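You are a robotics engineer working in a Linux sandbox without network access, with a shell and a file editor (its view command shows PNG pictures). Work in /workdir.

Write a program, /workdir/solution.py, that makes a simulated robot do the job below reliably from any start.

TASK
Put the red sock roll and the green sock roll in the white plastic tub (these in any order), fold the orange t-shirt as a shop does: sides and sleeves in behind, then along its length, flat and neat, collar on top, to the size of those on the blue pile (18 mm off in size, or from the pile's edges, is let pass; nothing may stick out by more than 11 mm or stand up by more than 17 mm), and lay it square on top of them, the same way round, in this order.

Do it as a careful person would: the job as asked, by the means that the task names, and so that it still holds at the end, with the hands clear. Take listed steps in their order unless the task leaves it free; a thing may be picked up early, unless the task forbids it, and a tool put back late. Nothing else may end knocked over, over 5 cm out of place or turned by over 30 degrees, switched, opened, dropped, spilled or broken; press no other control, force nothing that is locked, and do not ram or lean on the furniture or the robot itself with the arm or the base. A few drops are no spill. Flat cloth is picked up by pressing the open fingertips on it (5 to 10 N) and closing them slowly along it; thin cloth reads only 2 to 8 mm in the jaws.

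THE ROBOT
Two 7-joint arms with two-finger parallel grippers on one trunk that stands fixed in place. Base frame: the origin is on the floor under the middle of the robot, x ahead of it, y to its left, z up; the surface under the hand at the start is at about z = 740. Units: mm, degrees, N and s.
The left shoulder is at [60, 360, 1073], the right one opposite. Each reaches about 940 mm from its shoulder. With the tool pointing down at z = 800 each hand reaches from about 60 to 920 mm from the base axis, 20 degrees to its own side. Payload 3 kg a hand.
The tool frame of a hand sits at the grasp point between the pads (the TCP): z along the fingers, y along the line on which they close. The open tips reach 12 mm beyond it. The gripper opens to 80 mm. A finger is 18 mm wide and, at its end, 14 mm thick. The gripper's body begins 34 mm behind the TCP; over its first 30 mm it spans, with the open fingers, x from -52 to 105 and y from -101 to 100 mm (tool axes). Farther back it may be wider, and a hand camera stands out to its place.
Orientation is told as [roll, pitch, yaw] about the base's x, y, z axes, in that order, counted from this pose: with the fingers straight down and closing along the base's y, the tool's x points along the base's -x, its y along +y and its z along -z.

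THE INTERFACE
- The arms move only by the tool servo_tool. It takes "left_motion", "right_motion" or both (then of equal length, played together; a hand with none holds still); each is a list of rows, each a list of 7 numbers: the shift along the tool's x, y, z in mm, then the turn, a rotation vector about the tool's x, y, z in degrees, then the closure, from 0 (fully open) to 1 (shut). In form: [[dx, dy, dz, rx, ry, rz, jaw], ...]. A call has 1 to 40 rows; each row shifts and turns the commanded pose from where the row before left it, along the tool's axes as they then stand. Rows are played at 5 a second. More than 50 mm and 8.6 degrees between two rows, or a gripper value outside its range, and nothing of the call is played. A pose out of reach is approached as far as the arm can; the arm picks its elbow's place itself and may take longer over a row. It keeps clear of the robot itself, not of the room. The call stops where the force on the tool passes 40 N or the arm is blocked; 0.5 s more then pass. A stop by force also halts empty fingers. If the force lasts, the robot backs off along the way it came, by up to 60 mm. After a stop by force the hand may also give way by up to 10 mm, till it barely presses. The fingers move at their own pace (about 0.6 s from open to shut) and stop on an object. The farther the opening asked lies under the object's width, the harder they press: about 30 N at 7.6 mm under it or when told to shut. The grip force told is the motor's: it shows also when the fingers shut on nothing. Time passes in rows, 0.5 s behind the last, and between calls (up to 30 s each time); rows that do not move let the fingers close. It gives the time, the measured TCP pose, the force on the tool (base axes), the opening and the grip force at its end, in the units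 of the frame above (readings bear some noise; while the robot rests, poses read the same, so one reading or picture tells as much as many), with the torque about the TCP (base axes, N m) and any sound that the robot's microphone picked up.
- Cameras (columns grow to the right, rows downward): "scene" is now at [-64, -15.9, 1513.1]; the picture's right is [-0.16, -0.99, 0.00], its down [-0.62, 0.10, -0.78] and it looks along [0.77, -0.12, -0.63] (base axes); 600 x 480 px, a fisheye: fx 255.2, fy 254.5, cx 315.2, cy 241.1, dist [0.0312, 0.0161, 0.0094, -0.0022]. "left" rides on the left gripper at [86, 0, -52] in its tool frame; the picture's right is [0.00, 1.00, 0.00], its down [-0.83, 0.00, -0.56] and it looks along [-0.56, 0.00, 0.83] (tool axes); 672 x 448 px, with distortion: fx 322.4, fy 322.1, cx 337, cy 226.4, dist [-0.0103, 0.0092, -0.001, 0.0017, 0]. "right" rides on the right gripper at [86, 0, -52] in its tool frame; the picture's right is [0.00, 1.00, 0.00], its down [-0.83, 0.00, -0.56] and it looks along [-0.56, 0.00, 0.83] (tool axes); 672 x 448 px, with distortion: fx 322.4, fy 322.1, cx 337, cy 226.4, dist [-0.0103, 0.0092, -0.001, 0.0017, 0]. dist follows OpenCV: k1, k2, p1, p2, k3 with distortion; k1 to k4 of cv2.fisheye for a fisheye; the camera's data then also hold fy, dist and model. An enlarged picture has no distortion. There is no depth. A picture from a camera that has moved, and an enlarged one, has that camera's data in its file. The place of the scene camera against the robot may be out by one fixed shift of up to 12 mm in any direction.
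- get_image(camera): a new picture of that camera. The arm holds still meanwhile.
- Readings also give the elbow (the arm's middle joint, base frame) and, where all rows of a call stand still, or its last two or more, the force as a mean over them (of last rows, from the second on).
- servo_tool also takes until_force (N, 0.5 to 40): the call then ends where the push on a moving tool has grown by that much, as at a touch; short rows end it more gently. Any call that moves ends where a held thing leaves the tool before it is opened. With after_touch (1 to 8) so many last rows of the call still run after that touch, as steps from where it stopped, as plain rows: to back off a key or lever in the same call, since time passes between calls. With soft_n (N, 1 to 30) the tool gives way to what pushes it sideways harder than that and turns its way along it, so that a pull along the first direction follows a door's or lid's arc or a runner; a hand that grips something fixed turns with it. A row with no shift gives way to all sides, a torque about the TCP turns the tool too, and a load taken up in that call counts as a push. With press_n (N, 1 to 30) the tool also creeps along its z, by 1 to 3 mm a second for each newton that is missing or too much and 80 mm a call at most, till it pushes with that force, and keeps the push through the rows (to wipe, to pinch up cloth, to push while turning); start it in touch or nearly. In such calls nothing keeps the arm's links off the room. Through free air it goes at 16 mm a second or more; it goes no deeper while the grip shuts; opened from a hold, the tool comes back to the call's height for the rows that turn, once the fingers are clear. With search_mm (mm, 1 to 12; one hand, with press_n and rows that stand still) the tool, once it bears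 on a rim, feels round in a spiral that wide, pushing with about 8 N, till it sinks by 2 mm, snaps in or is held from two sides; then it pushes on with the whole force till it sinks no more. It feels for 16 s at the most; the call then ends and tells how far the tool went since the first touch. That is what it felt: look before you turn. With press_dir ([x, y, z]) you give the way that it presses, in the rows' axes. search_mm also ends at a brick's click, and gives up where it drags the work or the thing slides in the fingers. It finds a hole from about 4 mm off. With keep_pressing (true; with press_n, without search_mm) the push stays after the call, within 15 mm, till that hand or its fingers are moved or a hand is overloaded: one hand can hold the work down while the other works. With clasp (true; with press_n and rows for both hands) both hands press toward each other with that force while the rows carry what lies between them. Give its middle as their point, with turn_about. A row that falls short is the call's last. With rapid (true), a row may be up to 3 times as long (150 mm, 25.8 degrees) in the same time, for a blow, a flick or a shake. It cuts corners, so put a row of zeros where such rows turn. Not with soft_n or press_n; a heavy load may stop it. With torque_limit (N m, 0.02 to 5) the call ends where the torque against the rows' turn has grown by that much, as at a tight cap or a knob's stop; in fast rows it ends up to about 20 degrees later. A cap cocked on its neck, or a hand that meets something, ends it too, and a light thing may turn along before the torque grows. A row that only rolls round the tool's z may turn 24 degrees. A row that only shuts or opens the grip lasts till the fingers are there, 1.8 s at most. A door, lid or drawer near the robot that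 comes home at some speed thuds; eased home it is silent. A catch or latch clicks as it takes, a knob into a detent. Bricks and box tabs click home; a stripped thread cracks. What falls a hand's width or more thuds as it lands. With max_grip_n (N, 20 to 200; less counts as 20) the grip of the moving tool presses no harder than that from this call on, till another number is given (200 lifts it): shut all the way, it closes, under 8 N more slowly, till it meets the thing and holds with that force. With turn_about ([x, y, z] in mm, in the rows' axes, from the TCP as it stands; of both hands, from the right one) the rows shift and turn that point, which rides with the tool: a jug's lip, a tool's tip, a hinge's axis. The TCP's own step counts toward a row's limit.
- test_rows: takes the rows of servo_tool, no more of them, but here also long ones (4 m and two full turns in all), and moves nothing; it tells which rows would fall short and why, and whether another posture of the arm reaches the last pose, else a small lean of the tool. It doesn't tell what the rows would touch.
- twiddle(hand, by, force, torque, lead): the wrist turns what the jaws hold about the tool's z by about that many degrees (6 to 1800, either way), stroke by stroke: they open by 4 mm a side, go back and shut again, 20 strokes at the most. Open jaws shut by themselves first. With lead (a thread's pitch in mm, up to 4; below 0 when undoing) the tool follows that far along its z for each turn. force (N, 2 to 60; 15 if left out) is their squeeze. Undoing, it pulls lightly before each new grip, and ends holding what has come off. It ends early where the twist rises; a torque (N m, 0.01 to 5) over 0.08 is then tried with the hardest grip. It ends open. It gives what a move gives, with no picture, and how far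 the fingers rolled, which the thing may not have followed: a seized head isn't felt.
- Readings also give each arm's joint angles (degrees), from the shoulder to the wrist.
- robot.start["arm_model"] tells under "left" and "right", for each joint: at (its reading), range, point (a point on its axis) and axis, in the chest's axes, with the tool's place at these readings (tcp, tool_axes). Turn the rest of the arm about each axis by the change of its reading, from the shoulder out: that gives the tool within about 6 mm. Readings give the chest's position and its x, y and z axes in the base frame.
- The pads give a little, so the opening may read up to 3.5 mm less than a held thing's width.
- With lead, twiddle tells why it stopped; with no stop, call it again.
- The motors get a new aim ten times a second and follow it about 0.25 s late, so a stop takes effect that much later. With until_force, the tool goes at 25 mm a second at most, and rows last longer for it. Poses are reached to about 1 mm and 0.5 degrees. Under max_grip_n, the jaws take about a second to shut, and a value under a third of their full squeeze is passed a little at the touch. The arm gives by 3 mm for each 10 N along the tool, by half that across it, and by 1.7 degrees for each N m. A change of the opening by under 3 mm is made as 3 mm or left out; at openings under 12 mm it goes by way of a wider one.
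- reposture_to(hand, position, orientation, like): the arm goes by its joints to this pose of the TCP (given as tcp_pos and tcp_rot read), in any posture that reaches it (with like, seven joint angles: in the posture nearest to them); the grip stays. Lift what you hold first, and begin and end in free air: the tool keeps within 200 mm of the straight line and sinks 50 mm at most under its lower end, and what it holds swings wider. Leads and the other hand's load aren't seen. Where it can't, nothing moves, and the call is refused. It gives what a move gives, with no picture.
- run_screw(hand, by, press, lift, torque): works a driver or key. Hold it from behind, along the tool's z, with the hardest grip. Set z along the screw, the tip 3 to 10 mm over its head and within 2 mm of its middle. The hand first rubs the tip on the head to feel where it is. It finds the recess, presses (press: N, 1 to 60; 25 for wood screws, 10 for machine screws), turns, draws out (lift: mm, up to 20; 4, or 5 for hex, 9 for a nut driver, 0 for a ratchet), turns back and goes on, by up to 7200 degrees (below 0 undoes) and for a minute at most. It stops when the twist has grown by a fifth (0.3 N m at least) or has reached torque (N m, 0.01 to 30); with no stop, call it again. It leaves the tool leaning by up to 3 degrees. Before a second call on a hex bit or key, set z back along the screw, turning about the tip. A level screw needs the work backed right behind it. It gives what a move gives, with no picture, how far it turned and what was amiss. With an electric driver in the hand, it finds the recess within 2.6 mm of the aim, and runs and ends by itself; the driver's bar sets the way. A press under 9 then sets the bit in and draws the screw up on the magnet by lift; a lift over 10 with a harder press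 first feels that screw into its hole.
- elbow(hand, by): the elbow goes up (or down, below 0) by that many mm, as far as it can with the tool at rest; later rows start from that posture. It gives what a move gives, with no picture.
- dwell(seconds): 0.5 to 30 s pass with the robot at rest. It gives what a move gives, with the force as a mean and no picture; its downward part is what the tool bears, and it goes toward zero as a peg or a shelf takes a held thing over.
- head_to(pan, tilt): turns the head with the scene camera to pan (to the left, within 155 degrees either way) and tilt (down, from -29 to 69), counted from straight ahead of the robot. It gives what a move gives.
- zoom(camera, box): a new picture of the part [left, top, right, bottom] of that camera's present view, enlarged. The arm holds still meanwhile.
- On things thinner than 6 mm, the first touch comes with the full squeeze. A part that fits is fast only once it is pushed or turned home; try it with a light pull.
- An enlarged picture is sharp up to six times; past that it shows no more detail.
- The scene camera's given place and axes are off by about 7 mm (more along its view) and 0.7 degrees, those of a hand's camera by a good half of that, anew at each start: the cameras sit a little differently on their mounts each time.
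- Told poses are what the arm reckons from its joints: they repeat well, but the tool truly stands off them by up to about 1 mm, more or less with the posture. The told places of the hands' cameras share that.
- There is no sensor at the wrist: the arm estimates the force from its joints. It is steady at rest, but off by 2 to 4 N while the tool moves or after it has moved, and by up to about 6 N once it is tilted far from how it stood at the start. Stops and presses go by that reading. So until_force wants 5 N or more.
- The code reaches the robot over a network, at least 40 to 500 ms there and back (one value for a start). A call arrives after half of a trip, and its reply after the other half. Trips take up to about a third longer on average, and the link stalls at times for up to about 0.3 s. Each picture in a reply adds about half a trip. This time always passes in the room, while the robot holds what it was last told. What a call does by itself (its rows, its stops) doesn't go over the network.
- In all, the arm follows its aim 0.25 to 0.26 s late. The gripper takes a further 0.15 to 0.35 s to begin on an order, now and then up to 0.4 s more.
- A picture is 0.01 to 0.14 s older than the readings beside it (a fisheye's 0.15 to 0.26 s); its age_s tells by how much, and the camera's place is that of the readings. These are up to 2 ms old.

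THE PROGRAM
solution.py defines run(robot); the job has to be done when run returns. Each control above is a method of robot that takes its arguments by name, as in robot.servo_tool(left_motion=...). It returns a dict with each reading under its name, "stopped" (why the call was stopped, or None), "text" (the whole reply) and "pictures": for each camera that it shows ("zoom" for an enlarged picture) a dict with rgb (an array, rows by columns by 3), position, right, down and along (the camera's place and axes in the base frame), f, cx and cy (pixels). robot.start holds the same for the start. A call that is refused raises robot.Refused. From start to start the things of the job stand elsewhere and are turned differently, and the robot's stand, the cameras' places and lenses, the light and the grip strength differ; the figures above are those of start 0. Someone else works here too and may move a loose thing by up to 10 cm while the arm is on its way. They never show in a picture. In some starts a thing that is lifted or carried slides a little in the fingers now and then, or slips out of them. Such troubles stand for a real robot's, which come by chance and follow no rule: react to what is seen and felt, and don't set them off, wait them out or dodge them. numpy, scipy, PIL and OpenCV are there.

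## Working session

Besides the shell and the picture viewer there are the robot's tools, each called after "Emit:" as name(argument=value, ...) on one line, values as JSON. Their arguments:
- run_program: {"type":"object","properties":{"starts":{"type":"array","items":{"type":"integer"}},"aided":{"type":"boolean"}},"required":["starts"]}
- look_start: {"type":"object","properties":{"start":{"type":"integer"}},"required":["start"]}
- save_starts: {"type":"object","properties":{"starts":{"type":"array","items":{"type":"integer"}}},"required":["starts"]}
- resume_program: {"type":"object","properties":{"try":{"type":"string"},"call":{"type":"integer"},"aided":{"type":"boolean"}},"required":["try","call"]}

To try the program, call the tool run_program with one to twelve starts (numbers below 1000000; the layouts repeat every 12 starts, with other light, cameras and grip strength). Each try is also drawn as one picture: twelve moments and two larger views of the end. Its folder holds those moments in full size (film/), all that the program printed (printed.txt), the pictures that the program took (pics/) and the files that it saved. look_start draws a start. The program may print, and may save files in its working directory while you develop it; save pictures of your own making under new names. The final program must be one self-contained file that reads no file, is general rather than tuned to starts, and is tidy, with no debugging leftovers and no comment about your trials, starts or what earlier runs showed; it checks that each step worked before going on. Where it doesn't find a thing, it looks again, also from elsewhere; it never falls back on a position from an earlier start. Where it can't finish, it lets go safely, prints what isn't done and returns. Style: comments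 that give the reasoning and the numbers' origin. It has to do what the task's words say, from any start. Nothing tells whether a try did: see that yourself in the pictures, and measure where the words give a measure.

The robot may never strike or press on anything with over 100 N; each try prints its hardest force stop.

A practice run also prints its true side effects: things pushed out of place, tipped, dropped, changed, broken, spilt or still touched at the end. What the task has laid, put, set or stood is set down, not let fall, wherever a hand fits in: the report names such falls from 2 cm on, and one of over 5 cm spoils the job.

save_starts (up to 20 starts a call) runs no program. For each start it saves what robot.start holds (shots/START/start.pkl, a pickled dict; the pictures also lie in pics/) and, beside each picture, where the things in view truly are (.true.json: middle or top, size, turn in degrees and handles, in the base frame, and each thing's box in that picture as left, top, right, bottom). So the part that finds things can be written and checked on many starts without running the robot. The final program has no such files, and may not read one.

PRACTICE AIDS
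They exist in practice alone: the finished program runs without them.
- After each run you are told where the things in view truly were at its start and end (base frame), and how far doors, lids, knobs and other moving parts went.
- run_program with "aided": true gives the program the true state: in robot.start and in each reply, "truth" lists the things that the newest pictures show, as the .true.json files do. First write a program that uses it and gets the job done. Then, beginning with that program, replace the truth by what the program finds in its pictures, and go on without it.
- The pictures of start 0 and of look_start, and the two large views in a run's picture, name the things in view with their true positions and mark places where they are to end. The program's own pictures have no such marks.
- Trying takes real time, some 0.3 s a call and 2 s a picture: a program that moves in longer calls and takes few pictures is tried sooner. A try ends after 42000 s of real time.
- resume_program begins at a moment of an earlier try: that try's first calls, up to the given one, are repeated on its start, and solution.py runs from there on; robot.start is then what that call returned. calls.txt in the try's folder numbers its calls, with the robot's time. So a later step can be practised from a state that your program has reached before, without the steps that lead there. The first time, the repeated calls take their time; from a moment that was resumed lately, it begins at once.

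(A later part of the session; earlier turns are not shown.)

View /workdir/view/a.png

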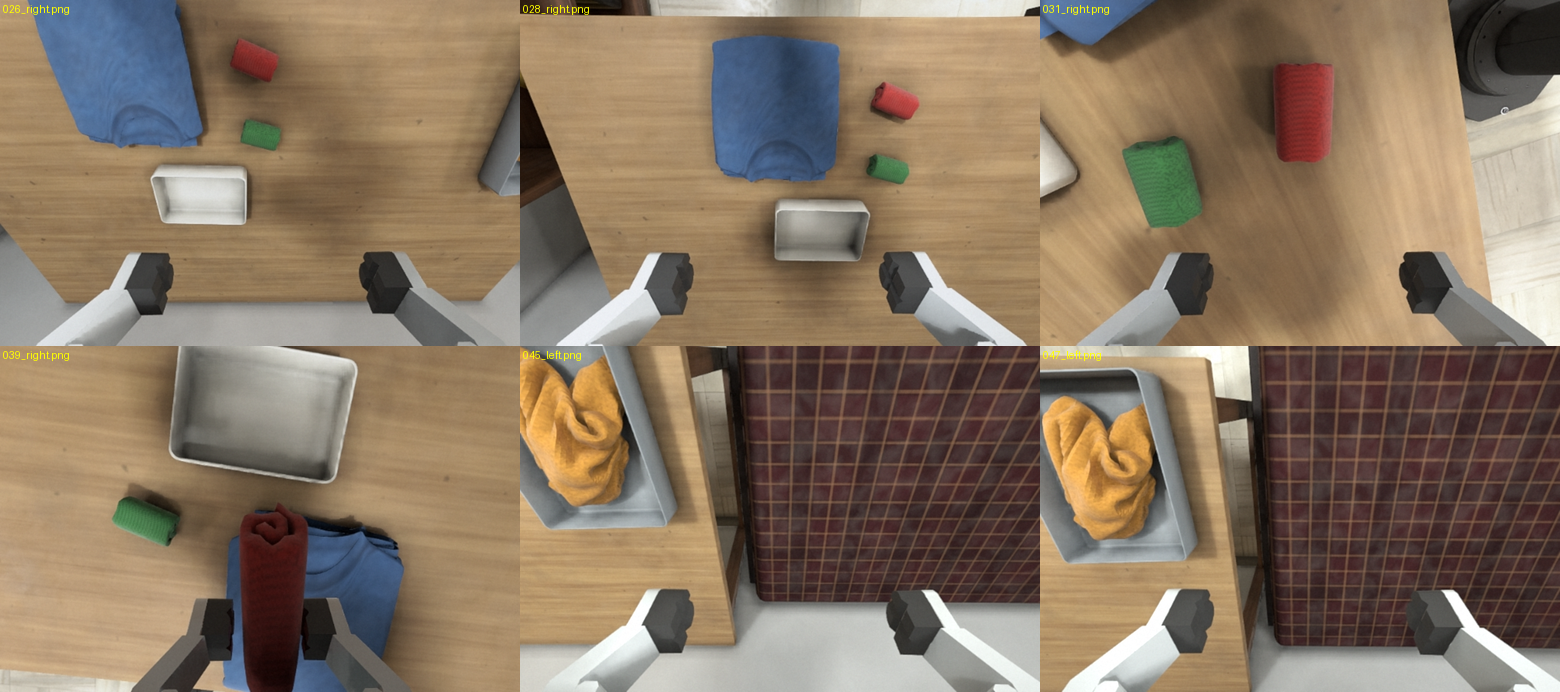

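```bash
cd /workdir && cat build.sh && wc -l src/* && cat src/a_head.py src/b_arms.py
```

```text
#!/bin/sh
# build.sh tail.py [more]  -> dev solution with logging
cd /workdir; cat src/[a-y]_*.py "$@" src/spy.py > solution.py; python3 -m py_compile solution.py
   62 src/a_head.py
  161 src/b_arms.py
  117 src/base0.py
  234 src/c_vision.py
   74 src/d_cell.py
   96 src/e_socks.py
   55 src/f_cloth.py
   33 src/spy.py
    1 src/starts.py
   16 src/x1.py
   19 src/x2.py
   36 src/x3.py
   57 src/x4.py
  961 total
"""Put two sock rolls in the tub, fold the orange t-shirt and lay it on the blue pile."""
import cv2
import numpy as np
from scipy.optimize import least_squares
from scipy.spatial.transform import Rotation

HANDS = ("left", "right")
OTHER = {"left": "right", "right": "left"}
SIDE = {"left": 1.0, "right": -1.0}           # sign of the arm's side along the base's y

TABLE = 740.0                                 # height of the top, from the robot's description
TIPS = 12.0                                   # the finger tips reach this far beyond the TCP
SHUT = 0.0                                    # jaw openings are given in mm throughout
OPEN = 80.0


class Trouble(Exception):
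    """A step did not work and there is no safe way to go on with it."""


def unit(v):
    v = np.asarray(v, float)
    return v / (np.linalg.norm(v) + 1e-9)


def heading(degrees):
    return np.array([np.cos(np.radians(degrees)), np.sin(np.radians(degrees))])


def bearing(v):
    return float(np.degrees(np.arctan2(v[1], v[0])))


def across(v):
    """The flat vector a quarter turn to the left of v."""
    return np.array([-v[1], v[0]], float)


def wrap(degrees, period=360.0):
    return (degrees + period / 2) % period - period / 2


class Box:
    """An upright box on the table: middle, bearing of its length, length, width, top height."""

    def __init__(self, middle, turn, length, width, top):
        self.middle, self.turn = np.asarray(middle, float), turn
        self.length, self.width, self.top = length, width, top

    def local(self, points):
        d = np.asarray(points, float)[..., :2] - self.middle
        return d @ heading(self.turn), d @ across(heading(self.turn))

    def gap(self, points):
        """Flat distance of points from the box, below zero inside it."""
        a, b = self.local(points)
        a, b = np.abs(a) - self.length / 2, np.abs(b) - self.width / 2
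        return np.hypot(np.maximum(a, 0), np.maximum(b, 0)) + np.minimum(np.maximum(a, b), 0)

    def corners(self):
        a, b = heading(self.turn) * self.length / 2, across(heading(self.turn)) * self.width / 2
        return self.middle + np.array([a + b, a - b, -a - b, -a + b])


# ---------------------------------------------------------------- arms
# A pose is [x, y, z, yaw, lean x, lean y, opening]: the fingers point down, are turned by yaw
# about the vertical, and their tips are then swung by the lean (degrees) toward that flat
# direction. Unlike a rotation matrix this keeps count of which way round the wrist is wound.

DOWN = np.diag([-1.0, 1.0, -1.0])             # tool axes with the fingers down and yaw 0
ROW_SHIFT, ROW_TURN = 48.0, 8.3               # just under the limits of a row, 50 mm and 8.6 degrees
ROW_ROLL = 22.0                               # a row that only rolls may turn 24 degrees
# From the arm model: the wrist centre lies 207 mm behind the TCP and 88 mm to the side, and is
# 719 mm from the shoulder with the elbow straight. The margin keeps the elbow a little bent.
WRIST_BACK, WRIST_ASIDE, WRIST_REACH = 207.0, 88.0, 706.0


def shoulder(hand):
    return np.array([60.0, 360.0 * SIDE[hand], 1073.0])


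def pose(xy, z, yaw=0.0, opening=OPEN, lean=(0.0, 0.0)):
    return np.array([xy[0], xy[1], z, yaw, lean[0], lean[1], opening], float)


def changed(p, xy=None, z=None, yaw=None, opening=None, lean=None):
    """A copy of pose p with the named parts replaced."""
    return pose(p[:2] if xy is None else xy, p[2] if z is None else z, p[3] if yaw is None else yaw,
                p[6] if opening is None else opening, p[4:6] if lean is None else lean)


def swing(lean):
    return Rotation.from_rotvec([lean[1], -lean[0], 0.0], degrees=True).as_matrix()


def tool_axes(p):
    return swing(p[4:6]) @ Rotation.from_euler("z", p[3], degrees=True).as_matrix() @ DOWN


def wrist_distance(hand, p):
    along = tool_axes(p)[:, 2]
    out = p[:3] - WRIST_BACK * along - shoulder(hand)
    return np.linalg.norm(out - WRIST_ASIDE * unit(out - (out @ along) * along))


def within_reach(hand, p, most=60.0):
    """Pose p, with the tips leaned away from the shoulder as far as the arm's length needs."""
    away = unit(p[:2] - shoulder(hand)[:2])
    for extra in np.arange(0.0, most + 0.1, 1.0):
        q = changed(p, lean=p[4:6] + extra * away)
        if wrist_distance(hand, q) <= WRIST_REACH:
            return q
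    return None


def yaw_fits(hand, xy, yaw):
    """The last joint turns 209 degrees one way and 119 the other, counted from the arm's plane."""
    turn = (yaw - bearing(np.asarray(xy) - shoulder(hand)[:2])) * SIDE[hand]
    return -197.0 < turn < 107.0


def hand_points(p):
    """Points on the underside of the gripper's body, its camera and the fingers' outer faces."""
    body = [(x, y, -34.0) for x in (-34, 0, 34) for y in np.linspace(-101, 101, 9)]
    body += [(-52, y, -50.0) for y in (-40, 0, 40)]
    camera = [(x, y, -34.0) for x in (65, 85, 105) for y in (-25, 0, 25)]
    half = p[6] / 2
    fingers = [(x, s * (half + d), z) for x in (-10, 10) for s in (-1, 1) for d, z in ((16, 0.0), (32, -22.0))]
    return p[:3] + np.array(body + camera + fingers) @ tool_axes(p).T


def clearance(p, boxes):
    """Least distance of the hand from the table and from the boxes on it."""
    points = hand_points(p)
    least = points[:, 2].min() - TABLE
    for box in boxes:
        least = min(least, np.maximum(box.gap(points), points[:, 2] - box.top).min())
    return least


class Arms:
    """Moves both hands through poses given in the base frame."""

    def __init__(self, robot):
        self.robot = robot
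        self.now = robot.start
        self.yaw = {h: 0.0 for h in HANDS}
        self.opening = {h: self.width(h) for h in HANDS}

    def width(self, hand):
        return self.now[hand + "_width"]

    def force(self, hand):
        return np.array(self.now[hand + "_ft_force"], float)

    def holds(self, hand):
        """Cloth reads 2 to 8 mm in shut jaws, empty ones read 0."""
        return self.opening[hand] == SHUT and self.width(hand) > 0.8

    def at(self, hand):
        """The measured pose, with the opening last asked for."""
        axes = Rotation.from_euler("xyz", self.now[hand + "_tcp_rot"], degrees=True).as_matrix() @ DOWN
        lean = unit(axes[:2, 2]) * np.degrees(np.arccos(np.clip(-axes[2, 2], -1, 1)))
        yaw = bearing((swing(lean).T @ axes @ DOWN)[:2, 0])
        yaw = self.yaw[hand] + wrap(yaw - self.yaw[hand])
        return np.array([*self.now[hand + "_tcp_pos"], yaw, *lean, self.opening[hand]])

    def _rows(self, hand, poses):
        rows, last = [], self.at(hand)
        for p in poses:
            axes = tool_axes(last)
            turn = Rotation.from_matrix(axes.T @ tool_axes(p)).as_rotvec(degrees=True)
            rows.append([float(v) for v in (*(axes.T @ (p[:3] - last[:3])), *turn, 1 - p[6] / OPEN)])
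            last = p
        return rows

    def _leg(self, begin, end, rows, speed):
        """Equal steps for all hands from one set of poses to the next, each within a row's limits."""
        for hand in begin:
            rows = max(rows, int(np.ceil(np.linalg.norm(end[hand][:3] - begin[hand][:3]) / speed)))
        while True:
            steps = {}
            for hand in begin:
                line = [begin[hand] + (end[hand] - begin[hand]) * k / rows for k in range(rows + 1)]
                steps[hand] = [line[0]] + [within_reach(hand, p) for p in line[1:]]
                if any(p is None for p in steps[hand]):
                    raise Trouble("the %s hand cannot reach %s" % (hand, np.round(end[hand][:3])))
            turn = max(np.degrees(Rotation.from_matrix(tool_axes(p).T @ tool_axes(q)).magnitude())
                       for s in steps.values() for p, q in zip(s, s[1:]))
            wound = max(abs(end[h][3] - begin[h][3]) / rows for h in begin)
            if max(turn, wound) <= ROW_TURN or rows > 60:
                return {hand: s[1:] for hand, s in steps.items()}
            rows += 1

    def go(self, *legs, **options):
        """Play legs, each {hand: pose} with an optional "speed" (mm a row) or least number of "rows".

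        A hand that a leg does not name stays where it is. Returns False if a call was cut short.
        """
        hands = [h for h in HANDS if any(h in leg for leg in legs)]
        path = {h: [] for h in hands}
        last = {h: self.at(h) for h in hands}
        for leg in legs:
            end = {h: leg.get(h, last[h]) for h in hands}
            steps = self._leg(last, end, leg.get("rows", 1), leg.get("speed", ROW_SHIFT))
            for hand in hands:
                path[hand] += steps[hand]
                last[hand] = steps[hand][-1]
        for k in range(0, len(path[hands[0]]), 40):
            part = {h: path[h][k:k + 40] for h in hands}
            self.now = self.robot.servo_tool(**{h + "_motion": self._rows(h, part[h]) for h in hands}, **options)
            off = {h: np.linalg.norm(np.array(part[h])[:, :3] - self.now[h + "_tcp_pos"], axis=1) for h in hands}
            cut = bool(self.now["stopped"]) or "out of reach" in self.now["text"]
            reached = int(np.argmin(sum(off.values()))) if cut else -1
            for hand in hands:
                self.yaw[hand], self.opening[hand] = part[hand][reached][3], part[hand][reached][6]
            if cut:
                return False
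        return True

    def must(self, *legs, **options):
        if not self.go(*legs, **options):
            raise Trouble("a move was cut short: %s" % (self.now["stopped"] or "out of reach"))
```

```bash
cd /workdir && cat src/c_vision.py src/d_cell.py
```

```text
# ---------------------------------------------------------------- seeing
# Pictures are redrawn as plans: views from straight above of a level plane, GRID mm to a pixel,
# with the far side up and the robot's left on the left.

GRID = 1.5
PLAN_X = 1150.0 - GRID * np.arange(500)
PLAN_Y = 750.0 - GRID * np.arange(1060)


def project(picture, points):
    """Column and row at which points of the base frame appear in a picture."""
    d = np.asarray(points, float) - picture["position"]
    depth = np.maximum(d @ picture["along"], 1e-6)
    x, y = d @ picture["right"] / depth, d @ picture["down"] / depth
    if picture.get("model") == "fisheye":
        r = np.hypot(x, y) + 1e-9
        t, k = np.arctan(r), picture["dist"]
        s = t * (1 + k[0] * t ** 2 + k[1] * t ** 4 + k[2] * t ** 6 + k[3] * t ** 8) / r
        x, y = x * s, y * s
    elif "dist" in picture:
        k1, k2, p1, p2, k3 = picture["dist"]
        r2 = np.minimum(x * x + y * y, 4.0)
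        s = 1 + k1 * r2 + k2 * r2 ** 2 + k3 * r2 ** 3
        x, y = (x * s + 2 * p1 * x * y + p2 * (r2 + 2 * x * x), y * s + p1 * (r2 + 2 * y * y) + 2 * p2 * x * y)
    return picture["cx"] + picture["f"] * x, picture["cy"] + picture.get("fy", picture["f"]) * y


def to_base(rows, columns):
    return np.stack([PLAN_X[0] - GRID * np.asarray(rows), PLAN_Y[0] - GRID * np.asarray(columns)], -1)


def to_plan(points):
    """Column and row in a plan of flat points."""
    points = np.asarray(points, float)
    return np.stack([(PLAN_Y[0] - points[..., 1]) / GRID, (PLAN_X[0] - points[..., 0]) / GRID], -1)


def plan(picture, z, layer):
    """A layer (an array the size of the picture) redrawn on the level plane at height z."""
    grid = np.stack(np.broadcast_arrays(PLAN_X[:, None], PLAN_Y[None, :], z), -1).astype(np.float32)
    u, v = project(picture, grid)
    return cv2.remap(layer, u.astype(np.float32), v.astype(np.float32), cv2.INTER_LINEAR)


def unhidden(picture):
    """Pixels of a hand camera that its own open fingers, low on both sides, cannot cover."""
    v, u = np.indices(picture["rgb"].shape[:2])
    return ((v - picture["cy"] < 0.22 * picture["f"]) | (np.abs(u - picture["cx"]) < 0.3 * picture["f"]))


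def tints(picture):
    """Log red/green, log blue/green and log brightness, each less that of the wooden top.

    Ratios do not change in a shadow, and taking the wood's off removes the camera's colour cast.
    """
    logs = np.log(cv2.GaussianBlur(picture["rgb"], (0, 0), 0.7).astype(np.float32) + 3)
    t = np.dstack([logs[..., 0] - logs[..., 1], logs[..., 2] - logs[..., 1], logs[..., 1]])
    # Under all casts the wood's ratios lie near 0.2 and -0.3; the search starts there.
    some, wood = t[::3, ::3].reshape(-1, 3), np.array([0.2, -0.3, 4.7])
    for spread in (0.17, 0.1, 0.07):
        near = (np.abs(some[:, :2] - wood[:2]).max(1) < spread) & (some[:, 2] > 4.0)
        if near.sum() > 200:
            wood = np.median(some[near], axis=0)
    return t - wood.astype(np.float32)


def coloured(picture, colour):
    """Mask of a colour. The bounds lie about half way between its tints and the wood's (0, 0)."""
    red, blue, light = np.moveaxis(tints(picture), -1, 0)
    if colour == "orange":                    # tints about (0.16, -0.41)
        mask = (red - blue > 0.27) & (blue < -0.14) & (red > -0.02) & (red < 0.45) & (light > -2.0)
    elif colour == "red":                     # (0.73, 0.23)
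        mask = (red > 0.42) & (light > -1.8)
    elif colour == "green":                   # (-0.66, -0.15)
        mask = (red < -0.3) & (blue < 0.12) & (red + blue < -0.35) & (light > -1.8)
    elif colour == "blue":                    # (-0.48, 0.6), against grey as well
        mask = (blue - red > 0.72) & (blue > 0.35)
    else:                                     # white or grey, (-0.2, 0.25)
        mask = (blue - red > 0.24) & (blue - red < 0.72) & (blue > 0.1) & (light > (-0.1 if colour == "white" else -1.6))
    return mask.astype(np.float32)


def patches(mask, least):
    """The connected patches of a plan mask with at least that area (mm2), largest first."""
    count, labels, stats, _ = cv2.connectedComponentsWithStats(mask.astype(np.uint8), connectivity=4)
    order = sorted(range(1, count), key=lambda k: -stats[k, cv2.CC_STAT_AREA])
    return [labels == k for k in order if stats[k, cv2.CC_STAT_AREA] * GRID ** 2 >= least]


def points_of(mask):
    return to_base(*np.nonzero(mask))


def opened(mask, size):
    disc = cv2.getStructuringElement(cv2.MORPH_ELLIPSE, (size, size))
    return cv2.morphologyEx(mask.astype(np.uint8), cv2.MORPH_OPEN, disc) > 0


def box_round(points, top):
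    middle, (a, b), turn = cv2.minAreaRect(points.astype(np.float32))
    return Box(middle, wrap(turn if a >= b else turn + 90, 180), max(a, b) + GRID, min(a, b) + GRID, top)


# colour, the lowest and highest level of its outline, its top, and its rough length and width
THINGS = {
    "red sock roll": ("red", 754.0, 770.0, 785.0, 66.0, 46.0),
    "green sock roll": ("green", 754.0, 770.0, 785.0, 66.0, 46.0),
    "tub": ("white", 750.0, 785.0, 785.0, 180.0, 125.0),
    "basket": ("grey", 750.0, 800.0, 800.0, 305.0, 230.0),
    "pile": ("blue", 750.0, 776.0, 781.0, 230.0, 208.0),
}


def find_box(picture, name):
    """The footprint of a thing that is wholly in view, or None.

    Redrawn at its top's height, a thing's sides smear toward the camera; redrawn at its foot's,
    away from it. What both plans share is the footprint.
    """
    colour, low, high, top, length, width = THINGS[name]
    mask, clear = coloured(picture, colour), unhidden(picture).astype(np.float32)
    if name in ("basket", "tub"):             # what lies in them belongs to their footprint
        for content in ("orange",) if name == "basket" else ("red", "green"):
            mask = np.maximum(mask, cv2.dilate(coloured(picture, content), np.ones((5, 5))))
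    shared = (plan(picture, low, mask * clear) > 0.5) & (plan(picture, high, mask * clear) > 0.5)
    unseen = cv2.dilate((plan(picture, high, clear) < 0.5).astype(np.uint8), np.ones((5, 5))) > 0
    for patch in patches(opened(shared, 3), 0.45 * length * width):
        box = box_round(points_of(patch), top)
        if abs(box.length / length - 1) < 0.25 and abs(box.width / width - 1) < 0.25 and not (patch & unseen).any():
            return box
    return None


def shirt_mask(picture, z=TABLE + 4):
    """The orange shirt in the plan at height z, or None."""
    found = patches(opened(plan(picture, z, coloured(picture, "orange")) > 0.5, 3), 2500.0)
    return found[0] if found else None


def hanging_outline(picture, a, b):
    """Points (along, z) of the shirt in the upright plane through the flat points a and b."""
    along, z = np.arange(-300.0, np.linalg.norm(b - a) + 300, 3.0), np.arange(1550.0, 650.0, -3.0)
    flat = a + along[:, None] * unit(b - a)
    u, v = project(picture, np.stack(np.broadcast_arrays(flat[None, :, 0], flat[None, :, 1], z[:, None]), -1))
    mask = cv2.remap(coloured(picture, "orange"), u.astype(np.float32), v.astype(np.float32), cv2.INTER_LINEAR)
    found = patches(opened(mask > 0.5, 3), 1000.0)
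    if not found:
        return None
    rows, columns = np.nonzero(found[0])
    return np.c_[along[columns], z[rows]]


def remounted(picture, error):
    """The picture's camera data corrected by a mount error (shift in mm, turn in degrees; tool axes)."""
    tool = picture["tool"]
    turn = tool @ Rotation.from_rotvec(error[3:], degrees=True).as_matrix() @ tool.T
    return dict(picture, position=picture["position"] + tool @ error[:3],
                **{axis: turn @ picture[axis] for axis in ("right", "down", "along")})


def wood_grain(picture):
    """The grain of the bare top in the plan, and where it can be trusted."""
    t = tints(picture)
    bare = (np.abs(t[..., :2]).max(-1) < 0.16) & unhidden(picture)
    bare = cv2.morphologyEx(bare.astype(np.uint8), cv2.MORPH_CLOSE, np.ones((3, 3)))
    light = plan(picture, TABLE, np.ascontiguousarray(t[..., 2]))
    trusted = cv2.erode((plan(picture, TABLE, bare.astype(np.float32)) > 0.9).astype(np.uint8), np.ones((13, 13)))
    return (cv2.GaussianBlur(light, (0, 0), 0.8) - cv2.GaussianBlur(light, (0, 0), 4.0)) * trusted, trusted


def grain_matches(first, second, half=22, search=18):
    """Pairs of flat points that show the same spot of grain in two plans, with how sharply they fit."""
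    (grain, trusted), (other, also) = first, second
    share = cv2.blur((trusted & also).astype(np.float32), (2 * half + 1, 2 * half + 1))
    edge, pairs = half + search, []
    for i in range(edge, share.shape[0] - edge, half):
        for j in range(edge, share.shape[1] - edge, half):
            if share[i, j] < 0.9:
                continue
            score = cv2.matchTemplate(other[i - edge:i + edge + 1, j - edge:j + edge + 1],
                                      grain[i - half:i + half + 1, j - half:j + half + 1], cv2.TM_CCORR_NORMED)
            r, c = np.unravel_index(np.argmax(score), score.shape)
            if score[r, c] < 0.4 or min(r, c) == 0 or max(r, c) == 2 * search:
                continue
            # A parabola through the peak gives its place between pixels and its sharpness.
            before, after = np.array([score[r - 1, c], score[r, c - 1]]), np.array([score[r + 1, c], score[r, c + 1]])
            bend = 2 * score[r, c] - before - after + 1e-6
            shift = np.array([r, c]) - search + (after - before) / (2 * bend)
            pairs.append((to_base(i, j), to_base(i + shift[0], j + shift[1]), np.sqrt(bend)))
    return pairs


def mount_errors(pictures):
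    """Each hand camera's error on its mount, from views of the top with the wrists turned differently.

    The told places are off by about 4 mm and 0.4 degrees, which is over 10 mm on the table. The
    true mounts are those with which all views put each spot of grain in the same place.
    """
    part = {"left": slice(0, 6), "right": slice(6, 12)}
    likely = np.tile([4.0] * 3 + [0.4] * 3, 2)
    errors = np.zeros(12)
    for search in (18, 5):
        views = [remounted(p, errors[part[p["hand"]]]) for p in pictures]
        grains = [wood_grain(v) for v in views]
        links = []
        for a in range(len(views)):
            for b in range(a):
                pairs = grain_matches(grains[a], grains[b], search=search)
                if pairs:
                    here, there, weight = map(np.array, zip(*pairs))
                    rays = [(np.c_[flat, np.full(len(flat), TABLE)] - views[k]["position"]) @ camera_axes(views[k])
                            for k, flat in ((a, here), (b, there))]
                    links.append((a, b, *rays, weight))
        if not links:
            break

        def misfit(trial):
            cameras = [remounted(p, trial[part[p["hand"]]]) for p in pictures]
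            rest = [(on_table(cameras[a], ra) - on_table(cameras[b], rb)) * w * 3 for a, b, ra, rb, w in links]
            return np.concatenate([r.ravel() for r in rest] + [trial / likely])

        errors = least_squares(misfit, errors, loss="cauchy" if search < 10 else "soft_l1", x_scale=likely).x
    return {hand: errors[part[hand]] for hand in HANDS}


def camera_axes(picture):
    return np.stack([picture["right"], picture["down"], picture["along"]], 1)


def on_table(picture, rays):
    rays = rays @ camera_axes(picture).T
    return picture["position"][:2] + rays[:, :2] * ((TABLE - picture["position"][2]) / rays[:, 2:])


# ---------------------------------------------------------------- the work place

class Cell:
    """The robot at its table: its arms, its corrected cameras and what it has found there."""

    def __init__(self, robot):
        self.robot = robot
        self.arms = Arms(robot)
        self.errors = {h: np.zeros(6) for h in HANDS}
        self.boxes = {}

    def picture(self, hand, box=None):
        """A picture from a hand's camera, enlarged to the box if one is given."""
        if box is None:
            raw = self.robot.get_image(camera=hand)["pictures"][hand]
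        else:
            raw = self.robot.zoom(camera=hand, box=[int(v) for v in box])["pictures"]["zoom"]
        return remounted(dict(raw, hand=hand, tool=tool_axes(self.arms.at(hand))), self.errors[hand])

    def parked(self, hand, opening=OPEN):
        """High on the hand's own side, out of the other's way."""
        return pose((520.0, 430.0 * SIDE[hand]), TABLE + 300, opening=opening)

    def viewpoint(self, hand, y, lean=-10.0):
        """Leaned back by 10 degrees at this height, the camera sees from the table's front edge to x = 920."""
        y = np.clip(y * SIDE[hand], 40.0, 650.0) * SIDE[hand]
        return pose((672.0, y), TABLE + 375, lean=(lean, 0.0))

    def raised(self, hand):
        """Straight above where the hand is, clear of everything on the table."""
        here = self.arms.at(hand)
        return changed(here, z=max(here[2], TABLE + 130))

    def view(self, hand, y, lean=-10.0):
        goal, other = self.viewpoint(hand, y, lean), OTHER[hand]
        leg = {hand: goal}
        if abs(self.arms.at(other)[1] - goal[1]) < 330 and not self.arms.holds(other):
            leg[other] = self.parked(other)
        self.arms.must(*([{h: self.raised(h) for h in leg}] if min(self.arms.at(h)[2] for h in leg) < TABLE + 125 else []), leg)
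        return self.picture(hand)

    def find(self, name, hand, picture=None):
        """Look for a thing: in the picture at hand, where it was last seen, then along the table."""
        box = find_box(picture, name) if picture else None
        places = [(hand, self.boxes[name].middle[1])] if name in self.boxes else []
        places += [(h, y * SIDE[h]) for h in (hand, OTHER[hand]) for y in (330.0, 130.0, 530.0)]
        for h, y in places:
            for lean in (0.0, -10.0) if name == "tub" else (-10.0, -22.0):
                box = box or find_box(self.view(h, y, lean), name)
        if box is None:
            raise Trouble("the %s was not found" % name)
        self.boxes[name] = box
        return box

    def survey(self):
        """Calibrate both hand cameras on the bare middle of the table, then find the things."""
        pictures = []
        for hand in HANDS:
            side = SIDE[hand]
            for goal in (pose((640.0, 130.0 * side), TABLE + 370, 0.0, lean=(-10.0, 0.0)),
                         pose((660.0, 60.0 * side), TABLE + 230, -90.0 * side),
                         pose((700.0, 40.0 * side), TABLE + 260, -180.0 * side, lean=(25.0, 0.0))):
                self.arms.must({hand: goal, OTHER[hand]: self.parked(OTHER[hand])})
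                pictures.append(self.picture(hand))
        self.errors = mount_errors(pictures)
        print("mounts", self.errors)
        self.arms.must({h: self.viewpoint(h, 350.0 * SIDE[h]) for h in HANDS})
        self.find("basket", "left", self.picture("left"))
        self.find("pile", "right", self.picture("right"))

    def obstacles(self):
        return [self.boxes[name] for name in ("basket", "pile", "tub") if name in self.boxes]
```

```bash
cd /workdir && cat src/e_socks.py src/f_cloth.py src/x4.py src/spy.py dev.py mont.py t_find.py
```

```text
# ---------------------------------------------------------------- socks
# The tub stands at the end of the arm's reach. The hand gets there only leaning outward, and it
# can lean only with its camera on the far side. So a roll is taken across its width, turned to
# point away from the robot and set down in one half of the tub.

SOCKS = ("red sock roll", "green sock roll")
SOCK_SLOT = 34.0                              # half a roll and a finger from the tub's middle
SOCK_OFFSET = 10.0                            # gripped this far toward its near end, for reach


def over_tub(cell, hand, opening):
    """Look down into the tub from above its near side, and note where it stands now."""
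    tub = cell.boxes["tub"]
    out = unit(tub.middle - shoulder(hand)[:2])
    spot = pose(tub.middle - 130 * out, TABLE + 230, bearing(out) - 180 * SIDE[hand], opening, 25 * out)
    cell.arms.must({hand: cell.raised(hand)}, {hand: spot})
    picture = cell.picture(hand)
    seen = find_box(picture, "tub")
    if seen:
        cell.boxes["tub"] = seen
    return picture, seen is not None


def socks_in_tub(cell, picture):
    """The middles of the rolls that lie in the tub."""
    inside = {}
    for name in SOCKS:
        points = points_of(plan(picture, TABLE + 30, coloured(picture, THINGS[name][0])) > 0.5)
        points = points[cell.boxes["tub"].gap(points) < 0]
        if len(points) * GRID ** 2 > 1500:    # half of a roll's outline
            inside[name] = points.mean(0)
    return inside


def take_sock(cell, hand, name):
    arms = cell.arms
    sock = cell.find(name, hand)
    for _ in range(4):
        # The camera looks along the roll. It goes to the side that needs the least winding of the wrist.
        yaw = min((sock.turn + k * 180 for k in range(-2, 3)), key=lambda y: abs(y + 100 * SIDE[hand]))
        toward = -heading(yaw)
        lying_on = max([TABLE] + [b.top for b in cell.obstacles()[1:2] if b.gap(sock.middle) < 0])
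        grip = pose(sock.middle - SOCK_OFFSET * toward, lying_on + 27, yaw, 76.0, 12 * toward)
        arms.must({hand: changed(grip, xy=sock.middle - 50 * toward, z=grip[2] + 110, opening=OPEN)})
        # A last look from close by, in case the roll was moved while the arm was on its way.
        again = find_box(cell.picture(hand), name)
        if again is None or np.linalg.norm(again.middle - sock.middle) > 8 or abs(wrap(again.turn - sock.turn, 180)) > 12:
            sock = cell.boxes[name] = again or cell.find(name, hand)
            continue
        grip[:2] += again.middle - sock.middle
        arms.must({hand: changed(grip, z=grip[2] + 50)})
        if arms.go({hand: grip, "speed": 10}, until_force=10):
            arms.go({hand: changed(grip, opening=SHUT)})
        arms.go({hand: changed(arms.at(hand), z=grip[2] + 90), "speed": 30})
        return arms.holds(hand) and arms.width(hand) > 20
    return False


def set_sock_down(cell, hand, taken):
    """Set the held roll in the half of the tub that is free. Returns without it if it was lost."""
    arms = cell.arms
    if not over_tub(cell, hand, SHUT)[1]:
        raise Trouble("the tub is out of sight")
    tub = cell.boxes["tub"]
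    along = heading(tub.turn)
    out = across(along) * np.sign(across(along) @ (tub.middle - shoulder(hand)[:2]))
    slots = [tub.middle + s * SOCK_SLOT * along for s in (-1, 1)]
    slot = max(slots, key=lambda s: min([np.linalg.norm(s - t) for t in taken] or [np.linalg.norm(s - shoulder(hand)[:2])]))
    # The tub is 115 mm wide inside and the roll 66 mm long, so the roll may lie 14 mm short of the middle.
    spot = pose(slot - (14 + SOCK_OFFSET) * out, TABLE + 33, arms.at(hand)[3], SHUT, 24 * out)
    spot[3] += wrap(bearing(-out) - spot[3])
    arms.must({hand: changed(spot, z=TABLE + 110)}, {hand: changed(spot, z=TABLE + 75), "speed": 20})
    if arms.holds(hand):
        arms.go({hand: spot, "speed": 8}, until_force=7)
        arms.go({hand: changed(arms.at(hand), opening=min(OPEN, arms.width(hand) + 10))})
    arms.must({hand: changed(arms.at(hand), z=TABLE + 130), "speed": 25})


def put_socks_away(cell, hand="right"):
    cell.find("tub", hand)
    inside = {}
    for _ in range(7):
        left_out = [name for name in SOCKS if name not in inside]
        if not left_out:
            return
        try:
            if take_sock(cell, hand, left_out[0]):
                set_sock_down(cell, hand, list(inside.values()))
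        except Trouble as trouble:
            print("socks:", trouble)
        if cell.arms.holds(hand):
            raise Trouble("no way to set the %s down" % left_out[0])
        inside = socks_in_tub(cell, over_tub(cell, hand, OPEN)[0])
    raise Trouble("the sock rolls are not both in the tub")


# ---------------------------------------------------------------- handling cloth

PINCH_FORCE = 7.0                             # the middle of the 5 to 10 N that flat cloth wants


def pinch_pose(cell, hand, xy, closing, opening, yaw_near=None, slack=20.0, level=TABLE):
    """The best pose with the tips on the flat point xy, closing along about that bearing, or None.

    The hand leans where reach or the things on the table ask for it, rather about the line of
    closing than along it, since both tips should touch.
    """
    yaw_near = cell.arms.at(hand)[3] if yaw_near is None else yaw_near
    options = [(abs(tilt) + 3 * abs(cant) + 0.8 * abs(off) + 0.1 * abs(yaw - yaw_near), yaw, tilt, cant)
               for off in np.arange(-slack, slack + 1, 10.0) for k in range(-3, 3)
               for yaw in [wrap(closing - 90, 180) + off + 180 * k] if yaw_fits(hand, xy, yaw)
               for tilt in range(-36, 21, 4) for cant in (-12, -6, 0, 6, 12)]
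    for _, yaw, tilt, cant in sorted(options):
        lean = tilt * heading(yaw) + cant * across(heading(yaw))
        rise = TIPS * np.cos(np.radians(np.hypot(tilt, cant))) + 9 * abs(np.sin(np.radians(tilt))) + (opening / 2 + 14) * abs(np.sin(np.radians(cant)))
        p = pose(np.asarray(xy) - TIPS * np.radians(lean), level + rise, yaw, opening, lean)
        if wrist_distance(hand, p) <= WRIST_REACH and clearance(p, cell.obstacles()) >= 5:
            return p
    return None


def pinch(cell, grips):
    """Press the open tips on the cloth and shut them. Tells whether every hand has cloth."""
    arms = cell.arms
    if not arms.go({h: changed(p, z=p[2] + 75) for h, p in grips.items()},
                   {h: changed(p, z=p[2] + 35) for h, p in grips.items()},
                   {**{h: changed(p, z=p[2] + 10) for h, p in grips.items()}, "speed": 13}):
        return False
    here = {h: arms.at(h) for h in grips}
    # Pressing creeps at 16 mm a second or more, so four rows cover the last 10 mm.
    arms.go({**here, "rows": 4}, {h: changed(p, opening=SHUT) for h, p in here.items()}, press_n=PINCH_FORCE)
    return all(arms.holds(h) for h in grips)


def hang_depth(cell, *hands):
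    """How far the shirt hangs below the hands, as the head's camera sees it."""
    spots = [cell.arms.at(h) for h in hands]
    a, b = (spots[0][:2], spots[1][:2]) if len(spots) > 1 else (spots[0][:2], spots[0][:2] + across(unit(spots[0][:2])))
    outline = hanging_outline(cell.robot.get_image(camera="scene")["pictures"]["scene"], a, b)
    if outline is None:
        raise Trouble("no shirt hangs from the hand")
    return np.mean([p[2] for p in spots]) - outline[:, 1].min()


def tip_of(points, direction, radius=45.0):
    """The shirt's farthest point that way, and the direction from it into the cloth."""
    reach = points @ direction
    tip = points[reach > reach.max() - 3].mean(0)
    return tip, unit(points[np.linalg.norm(points - tip, axis=1) < radius].mean(0) - tip)
def grab_tips(cell, tips, yaws, opening=46.0, inset=17.0):
    grips = {}
    for h, (tip, inward) in tips.items():
        print("tip", h, np.round(tip), np.round(bearing(inward)))
        grips[h] = pinch_pose(cell, h, tip + inset * inward, bearing(inward) + 90, opening, yaws[h], slack=40)
        if grips[h] is None: raise Trouble("no pinch pose")
    if not pinch(cell, grips): raise Trouble("pinch failed")

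def run(robot):
    cell = Cell(robot); arms = cell.arms
    try:
        cell.survey()
        put_socks_away(cell)
        basket, pile = cell.boxes["basket"], cell.boxes["pile"]
        ys = np.arange(pile.middle[1], basket.middle[1]); P = np.c_[np.full(len(ys), 680.0), ys]
        free = ys[(basket.gap(P) > 0) & (pile.gap(P) > 0)]; mid = free.mean(); print("gap", free.min(), free.max())
        robot.head_to(pan=bearing((620, mid)), tilt=33)
        arms.must({"right": cell.parked("right")})
        pic = cell.view("left", basket.middle[1])
        c = points_of(shirt_mask(pic, TABLE + 40)).mean(0); print("heap", c)
        g = pose(c, TABLE + 65, basket.turn, 40.0)
        arms.must({"left": changed(g, z=870)}, {"left": g, "speed": 33}, {"left": changed(g, opening=SHUT)},
                  {"left": pose(c - (20, 0), 1000, 0, SHUT)}, {"left": pose((650, mid + 150), 1180, 0, SHUT)}, {"left": pose((650, mid - 70), 1160, 0, SHUT)})
        d = hang_depth(cell, "left"); print("depth", d)
        L = lambda x, y, z, yaw=0, o=SHUT, lean=(0, 0): pose((x, mid + y), TABLE + z, yaw, o, lean)
        arms.must({"left": L(650, -130, d + 20)}, {"left": L(650, 0, d - 50)}, {"left": L(650, 130, 70)}, {"left": L(650, 130, 70, 0, 50)}, {"left": L(650, 130, 170, 0, 50)},
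                  {"left": cell.parked("left"), "right": cell.viewpoint("right", mid - 50)})
        P = points_of(shirt_mask(cell.picture("right")))
        grab_tips(cell, {"right": tip_of(P, np.array([0, -1.0]))}, {"right": 60})
        arms.must({"right": changed(arms.at("right"), z=TABLE + 200)}, {"right": L(640, 30, 680, 40)}, {"right": L(660, 60, 660, 40), "rows": 3})
        d = hang_depth(cell, "right"); print("depth", d)
        arms.must({"right": L(740, 130, d + 15, 40)}, {"right": L(670, 20, d - 60, 40)}, {"right": L(560, -130, d - 230, 40)}, {"right": L(470, -250, 180, 40), "left": cell.viewpoint("left", mid + 130)})
        P = points_of(shirt_mask(cell.picture("left")))
        grab_tips(cell, {"left": tip_of(P, unit([270, 380]))}, {"left": -90})
        arms.must({"left": changed(arms.at("left"), z=TABLE + 150)}, {"left": L(700, 235, 450, -70), "right": L(700, -235, 450, 70)}, {"left": L(720, 255, 450, -70), "right": L(720, -255, 450, 70), "rows": 3})
        d = hang_depth(cell, "left", "right"); print("depth", d)
        both = lambda x, half, z, yl=-70, yr=70, **k: {"left": L(x, half, z, yl), "right": L(x, -half, z, yr), **k}
        arms.must(both(830, 255, d + 15), both(720, 255, d - 50), both(600, 250, d - 180), {"left": L(570, 170, 40, -30), "right": L(520, -270, 130, 70)},
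                  {"left": L(570, 170, 40, -30, 50)}, {"left": L(570, 170, 140, -30, 50)}, {"left": cell.viewpoint("left", mid + 130)})
        P = points_of(shirt_mask(cell.picture("left")))
        grab_tips(cell, {"left": tip_of(P, unit([1, 0.35]))}, {"left": -90})
        arms.must({"left": changed(arms.at("left"), z=TABLE + 150)}, both(700, 205, 480), both(720, 225, 480, rows=3))
        d = hang_depth(cell, "left", "right"); print("depth", d)
        robot.zoom(camera="scene", box=[190, 90, 440, 340])
        arms.must(both(830, 225, d + 15), both(720, 225, d - 50), both(600, 225, d - 180), both(570, 170, 40, -20, 20),
                  {"left": L(570, 170, 40, -20, 50), "right": L(570, -170, 40, 20, 50)}, {"left": L(570, 170, 140, -20, 50), "right": L(570, -170, 140, 20, 50)})
        P = points_of(shirt_mask(cell.view("left" if mid > 0 else "right", mid)))
        grab_tips(cell, {"left": tip_of(P, unit([1, 0.8])), "right": tip_of(P, unit([1, -0.8]))}, {"left": -135, "right": 135})
        arms.must({h: changed(arms.at(h), z=TABLE + 150) for h in HANDS}, both(700, 135, 540, -100, 100), both(720, 145, 540, -100, 100, rows=3))
        d = hang_depth(cell, "left", "right"); print("depth", d)
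        robot.zoom(camera="scene", box=[190, 70, 440, 320])
        e = lambda x, z, **k: both(x, 145, z, -100, 100, **k)
        arms.must(e(860, d + 20), e(760, d - 40), e(500, 130), e(560, 25, speed=25), {h: changed(p, opening=45) for h, p in e(560, 25).items()}, {h: changed(p, opening=45) for h, p in e(560, 125).items()})
        cell.view("left" if mid > 0 else "right", mid, 0)
    except Trouble as t:
        print("TROUBLE", t)
        robot.get_image(camera="scene")


import time as _time
_LOG = open("log.txt", "a")
def print(*a):
    _LOG.write(" ".join(str(x) for x in a) + "\n"); _LOG.flush()
np.set_printoptions(precision=1, suppress=True, linewidth=200)
class Spy:
    def __init__(self, robot):
        self._r = robot; self.start = robot.start; self.Refused = robot.Refused; self._t = robot.start["time"]; self._n = 0; self._w = _time.time()
    def __getattr__(self, name):
        def call(**k):
            r = getattr(self._r, name)(**k); self._n += 1
            s = "  #%d %s t=%.1f(+%.1f) w=%.0f" % (self._n, name[:5], r.get("time", self._t), r.get("time", self._t) - self._t, _time.time() - self._w); self._t = r.get("time", self._t)
            if name == "servo_tool":
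                s += " %dr " % len(k.get("left_motion") or k.get("right_motion")) + " ".join(n for n in k if "motion" not in n)
                for h in HANDS:
                    if h + "_motion" in k:
                        s += " %s%s%s w%.1f F%s" % (h[0].upper(), np.round(r[h + "_tcp_pos"]).astype(int), np.round(r[h + "_tcp_rot"]).astype(int), r[h + "_width"], np.round(r[h + "_ft_force"]).astype(int))
                s += " " + " ".join(l[:170] for l in r["text"].split("\n") if not l.startswith(("time", "left_", "right_", "chest", "head", "left joints", "right joints", "truth")))
            elif name in ("get_image", "zoom"):
                s += " " + k["camera"]
                for t in r.get("truth") or []:
                    if "orange" in t.get("name", "") and t["lies_open"] != 0.19: s += " TRUTH %s top %d open %.2f" % (np.array(t["own_corners"] + [t["neck"]]).astype(int).tolist(), t["top_z"], t["lies_open"])
            print(s)
            return r
        return call
_run = run
def run(robot):
    try:
        _run(Spy(robot))
    except Exception:
        import traceback; print(traceback.format_exc()); raise
import json, glob, os, pickle, numpy as np, cv2
from PIL import Image
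def load_src(*names):
    g={}
    fs=sorted(glob.glob('/workdir/src/[a-y]_*.py'))
    exec(compile(''.join(open(f).read() for f in fs),'sol','exec'),g)
    return g
def load_pic(path):
    path=path.replace('.png','').replace('.json','')
    p=json.load(open(path+'.json'))
    for k in ('position','right','down','along'): p[k]=np.array(p[k],float)
    p['rgb']=np.array(Image.open(path+'.png').convert('RGB'))
    return p
import sys
from PIL import Image, ImageDraw
def mont(files,out,cols=3,w=None,labels=None):
    ims=[Image.open(f).convert('RGB') if isinstance(f,str) else Image.fromarray(f) for f in files]
    if w: ims=[i.resize((w,int(i.height*w/i.width)),Image.LANCZOS) for i in ims]
    W=max(i.width for i in ims);H=max(i.height for i in ims)
    rows=(len(ims)+cols-1)//cols
    M=Image.new('RGB',(W*cols,H*rows))
    for k,i in enumerate(ims):
        M.paste(i,((k%cols)*W,(k//cols)*H))
        t=labels[k] if labels else (files[k].split('/')[-1] if isinstance(files[k],str) else str(k))
        ImageDraw.Draw(M).text(((k%cols)*W+3,(k//cols)*H+3),t,fill=(255,255,0))
    M.save(out)
if __name__=='__main__':
    mont(sys.argv[4:],sys.argv[1],int(sys.argv[2]),int(sys.argv[3]) or None)
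from dev import *
g=load_src(); import time
key={'red sock roll':'red','green sock roll':'green','tub':'tub','basket':'basket','pile':'blue'}
for i in range(20):
    s=pickle.load(open(f'shots/{i}/start.pkl','rb')); T=[]
    for c in ('scene','left','right'): T+=json.load(open(f'shots/{i}/pics/000_{c}.true.json'))['things']
    o=''
    for n in key:
        t0=time.time(); b=g['find_box'](s['pictures']['left' if n=='basket' else 'right'],n); dt=time.time()-t0
        t=sorted([t for t in T if key[n] in t['name']],key=lambda t:-t.get('centre',t.get('top'))[2])
        if b is None or not t: o+=' %s none;'%n[:4]; continue
        t=t[0]; c=np.array(t.get('centre',t.get('top')))[:2]
        o+=' %s %s %.0f %.0fx%.0f;'%(n[:4],np.round(b.middle-c).astype(int),g['wrap'](b.turn-t['yaw']-(90 if n in('pile','basket') else 0),180),b.length,b.width)
    print(i,o,'%.2f'%dt)
```

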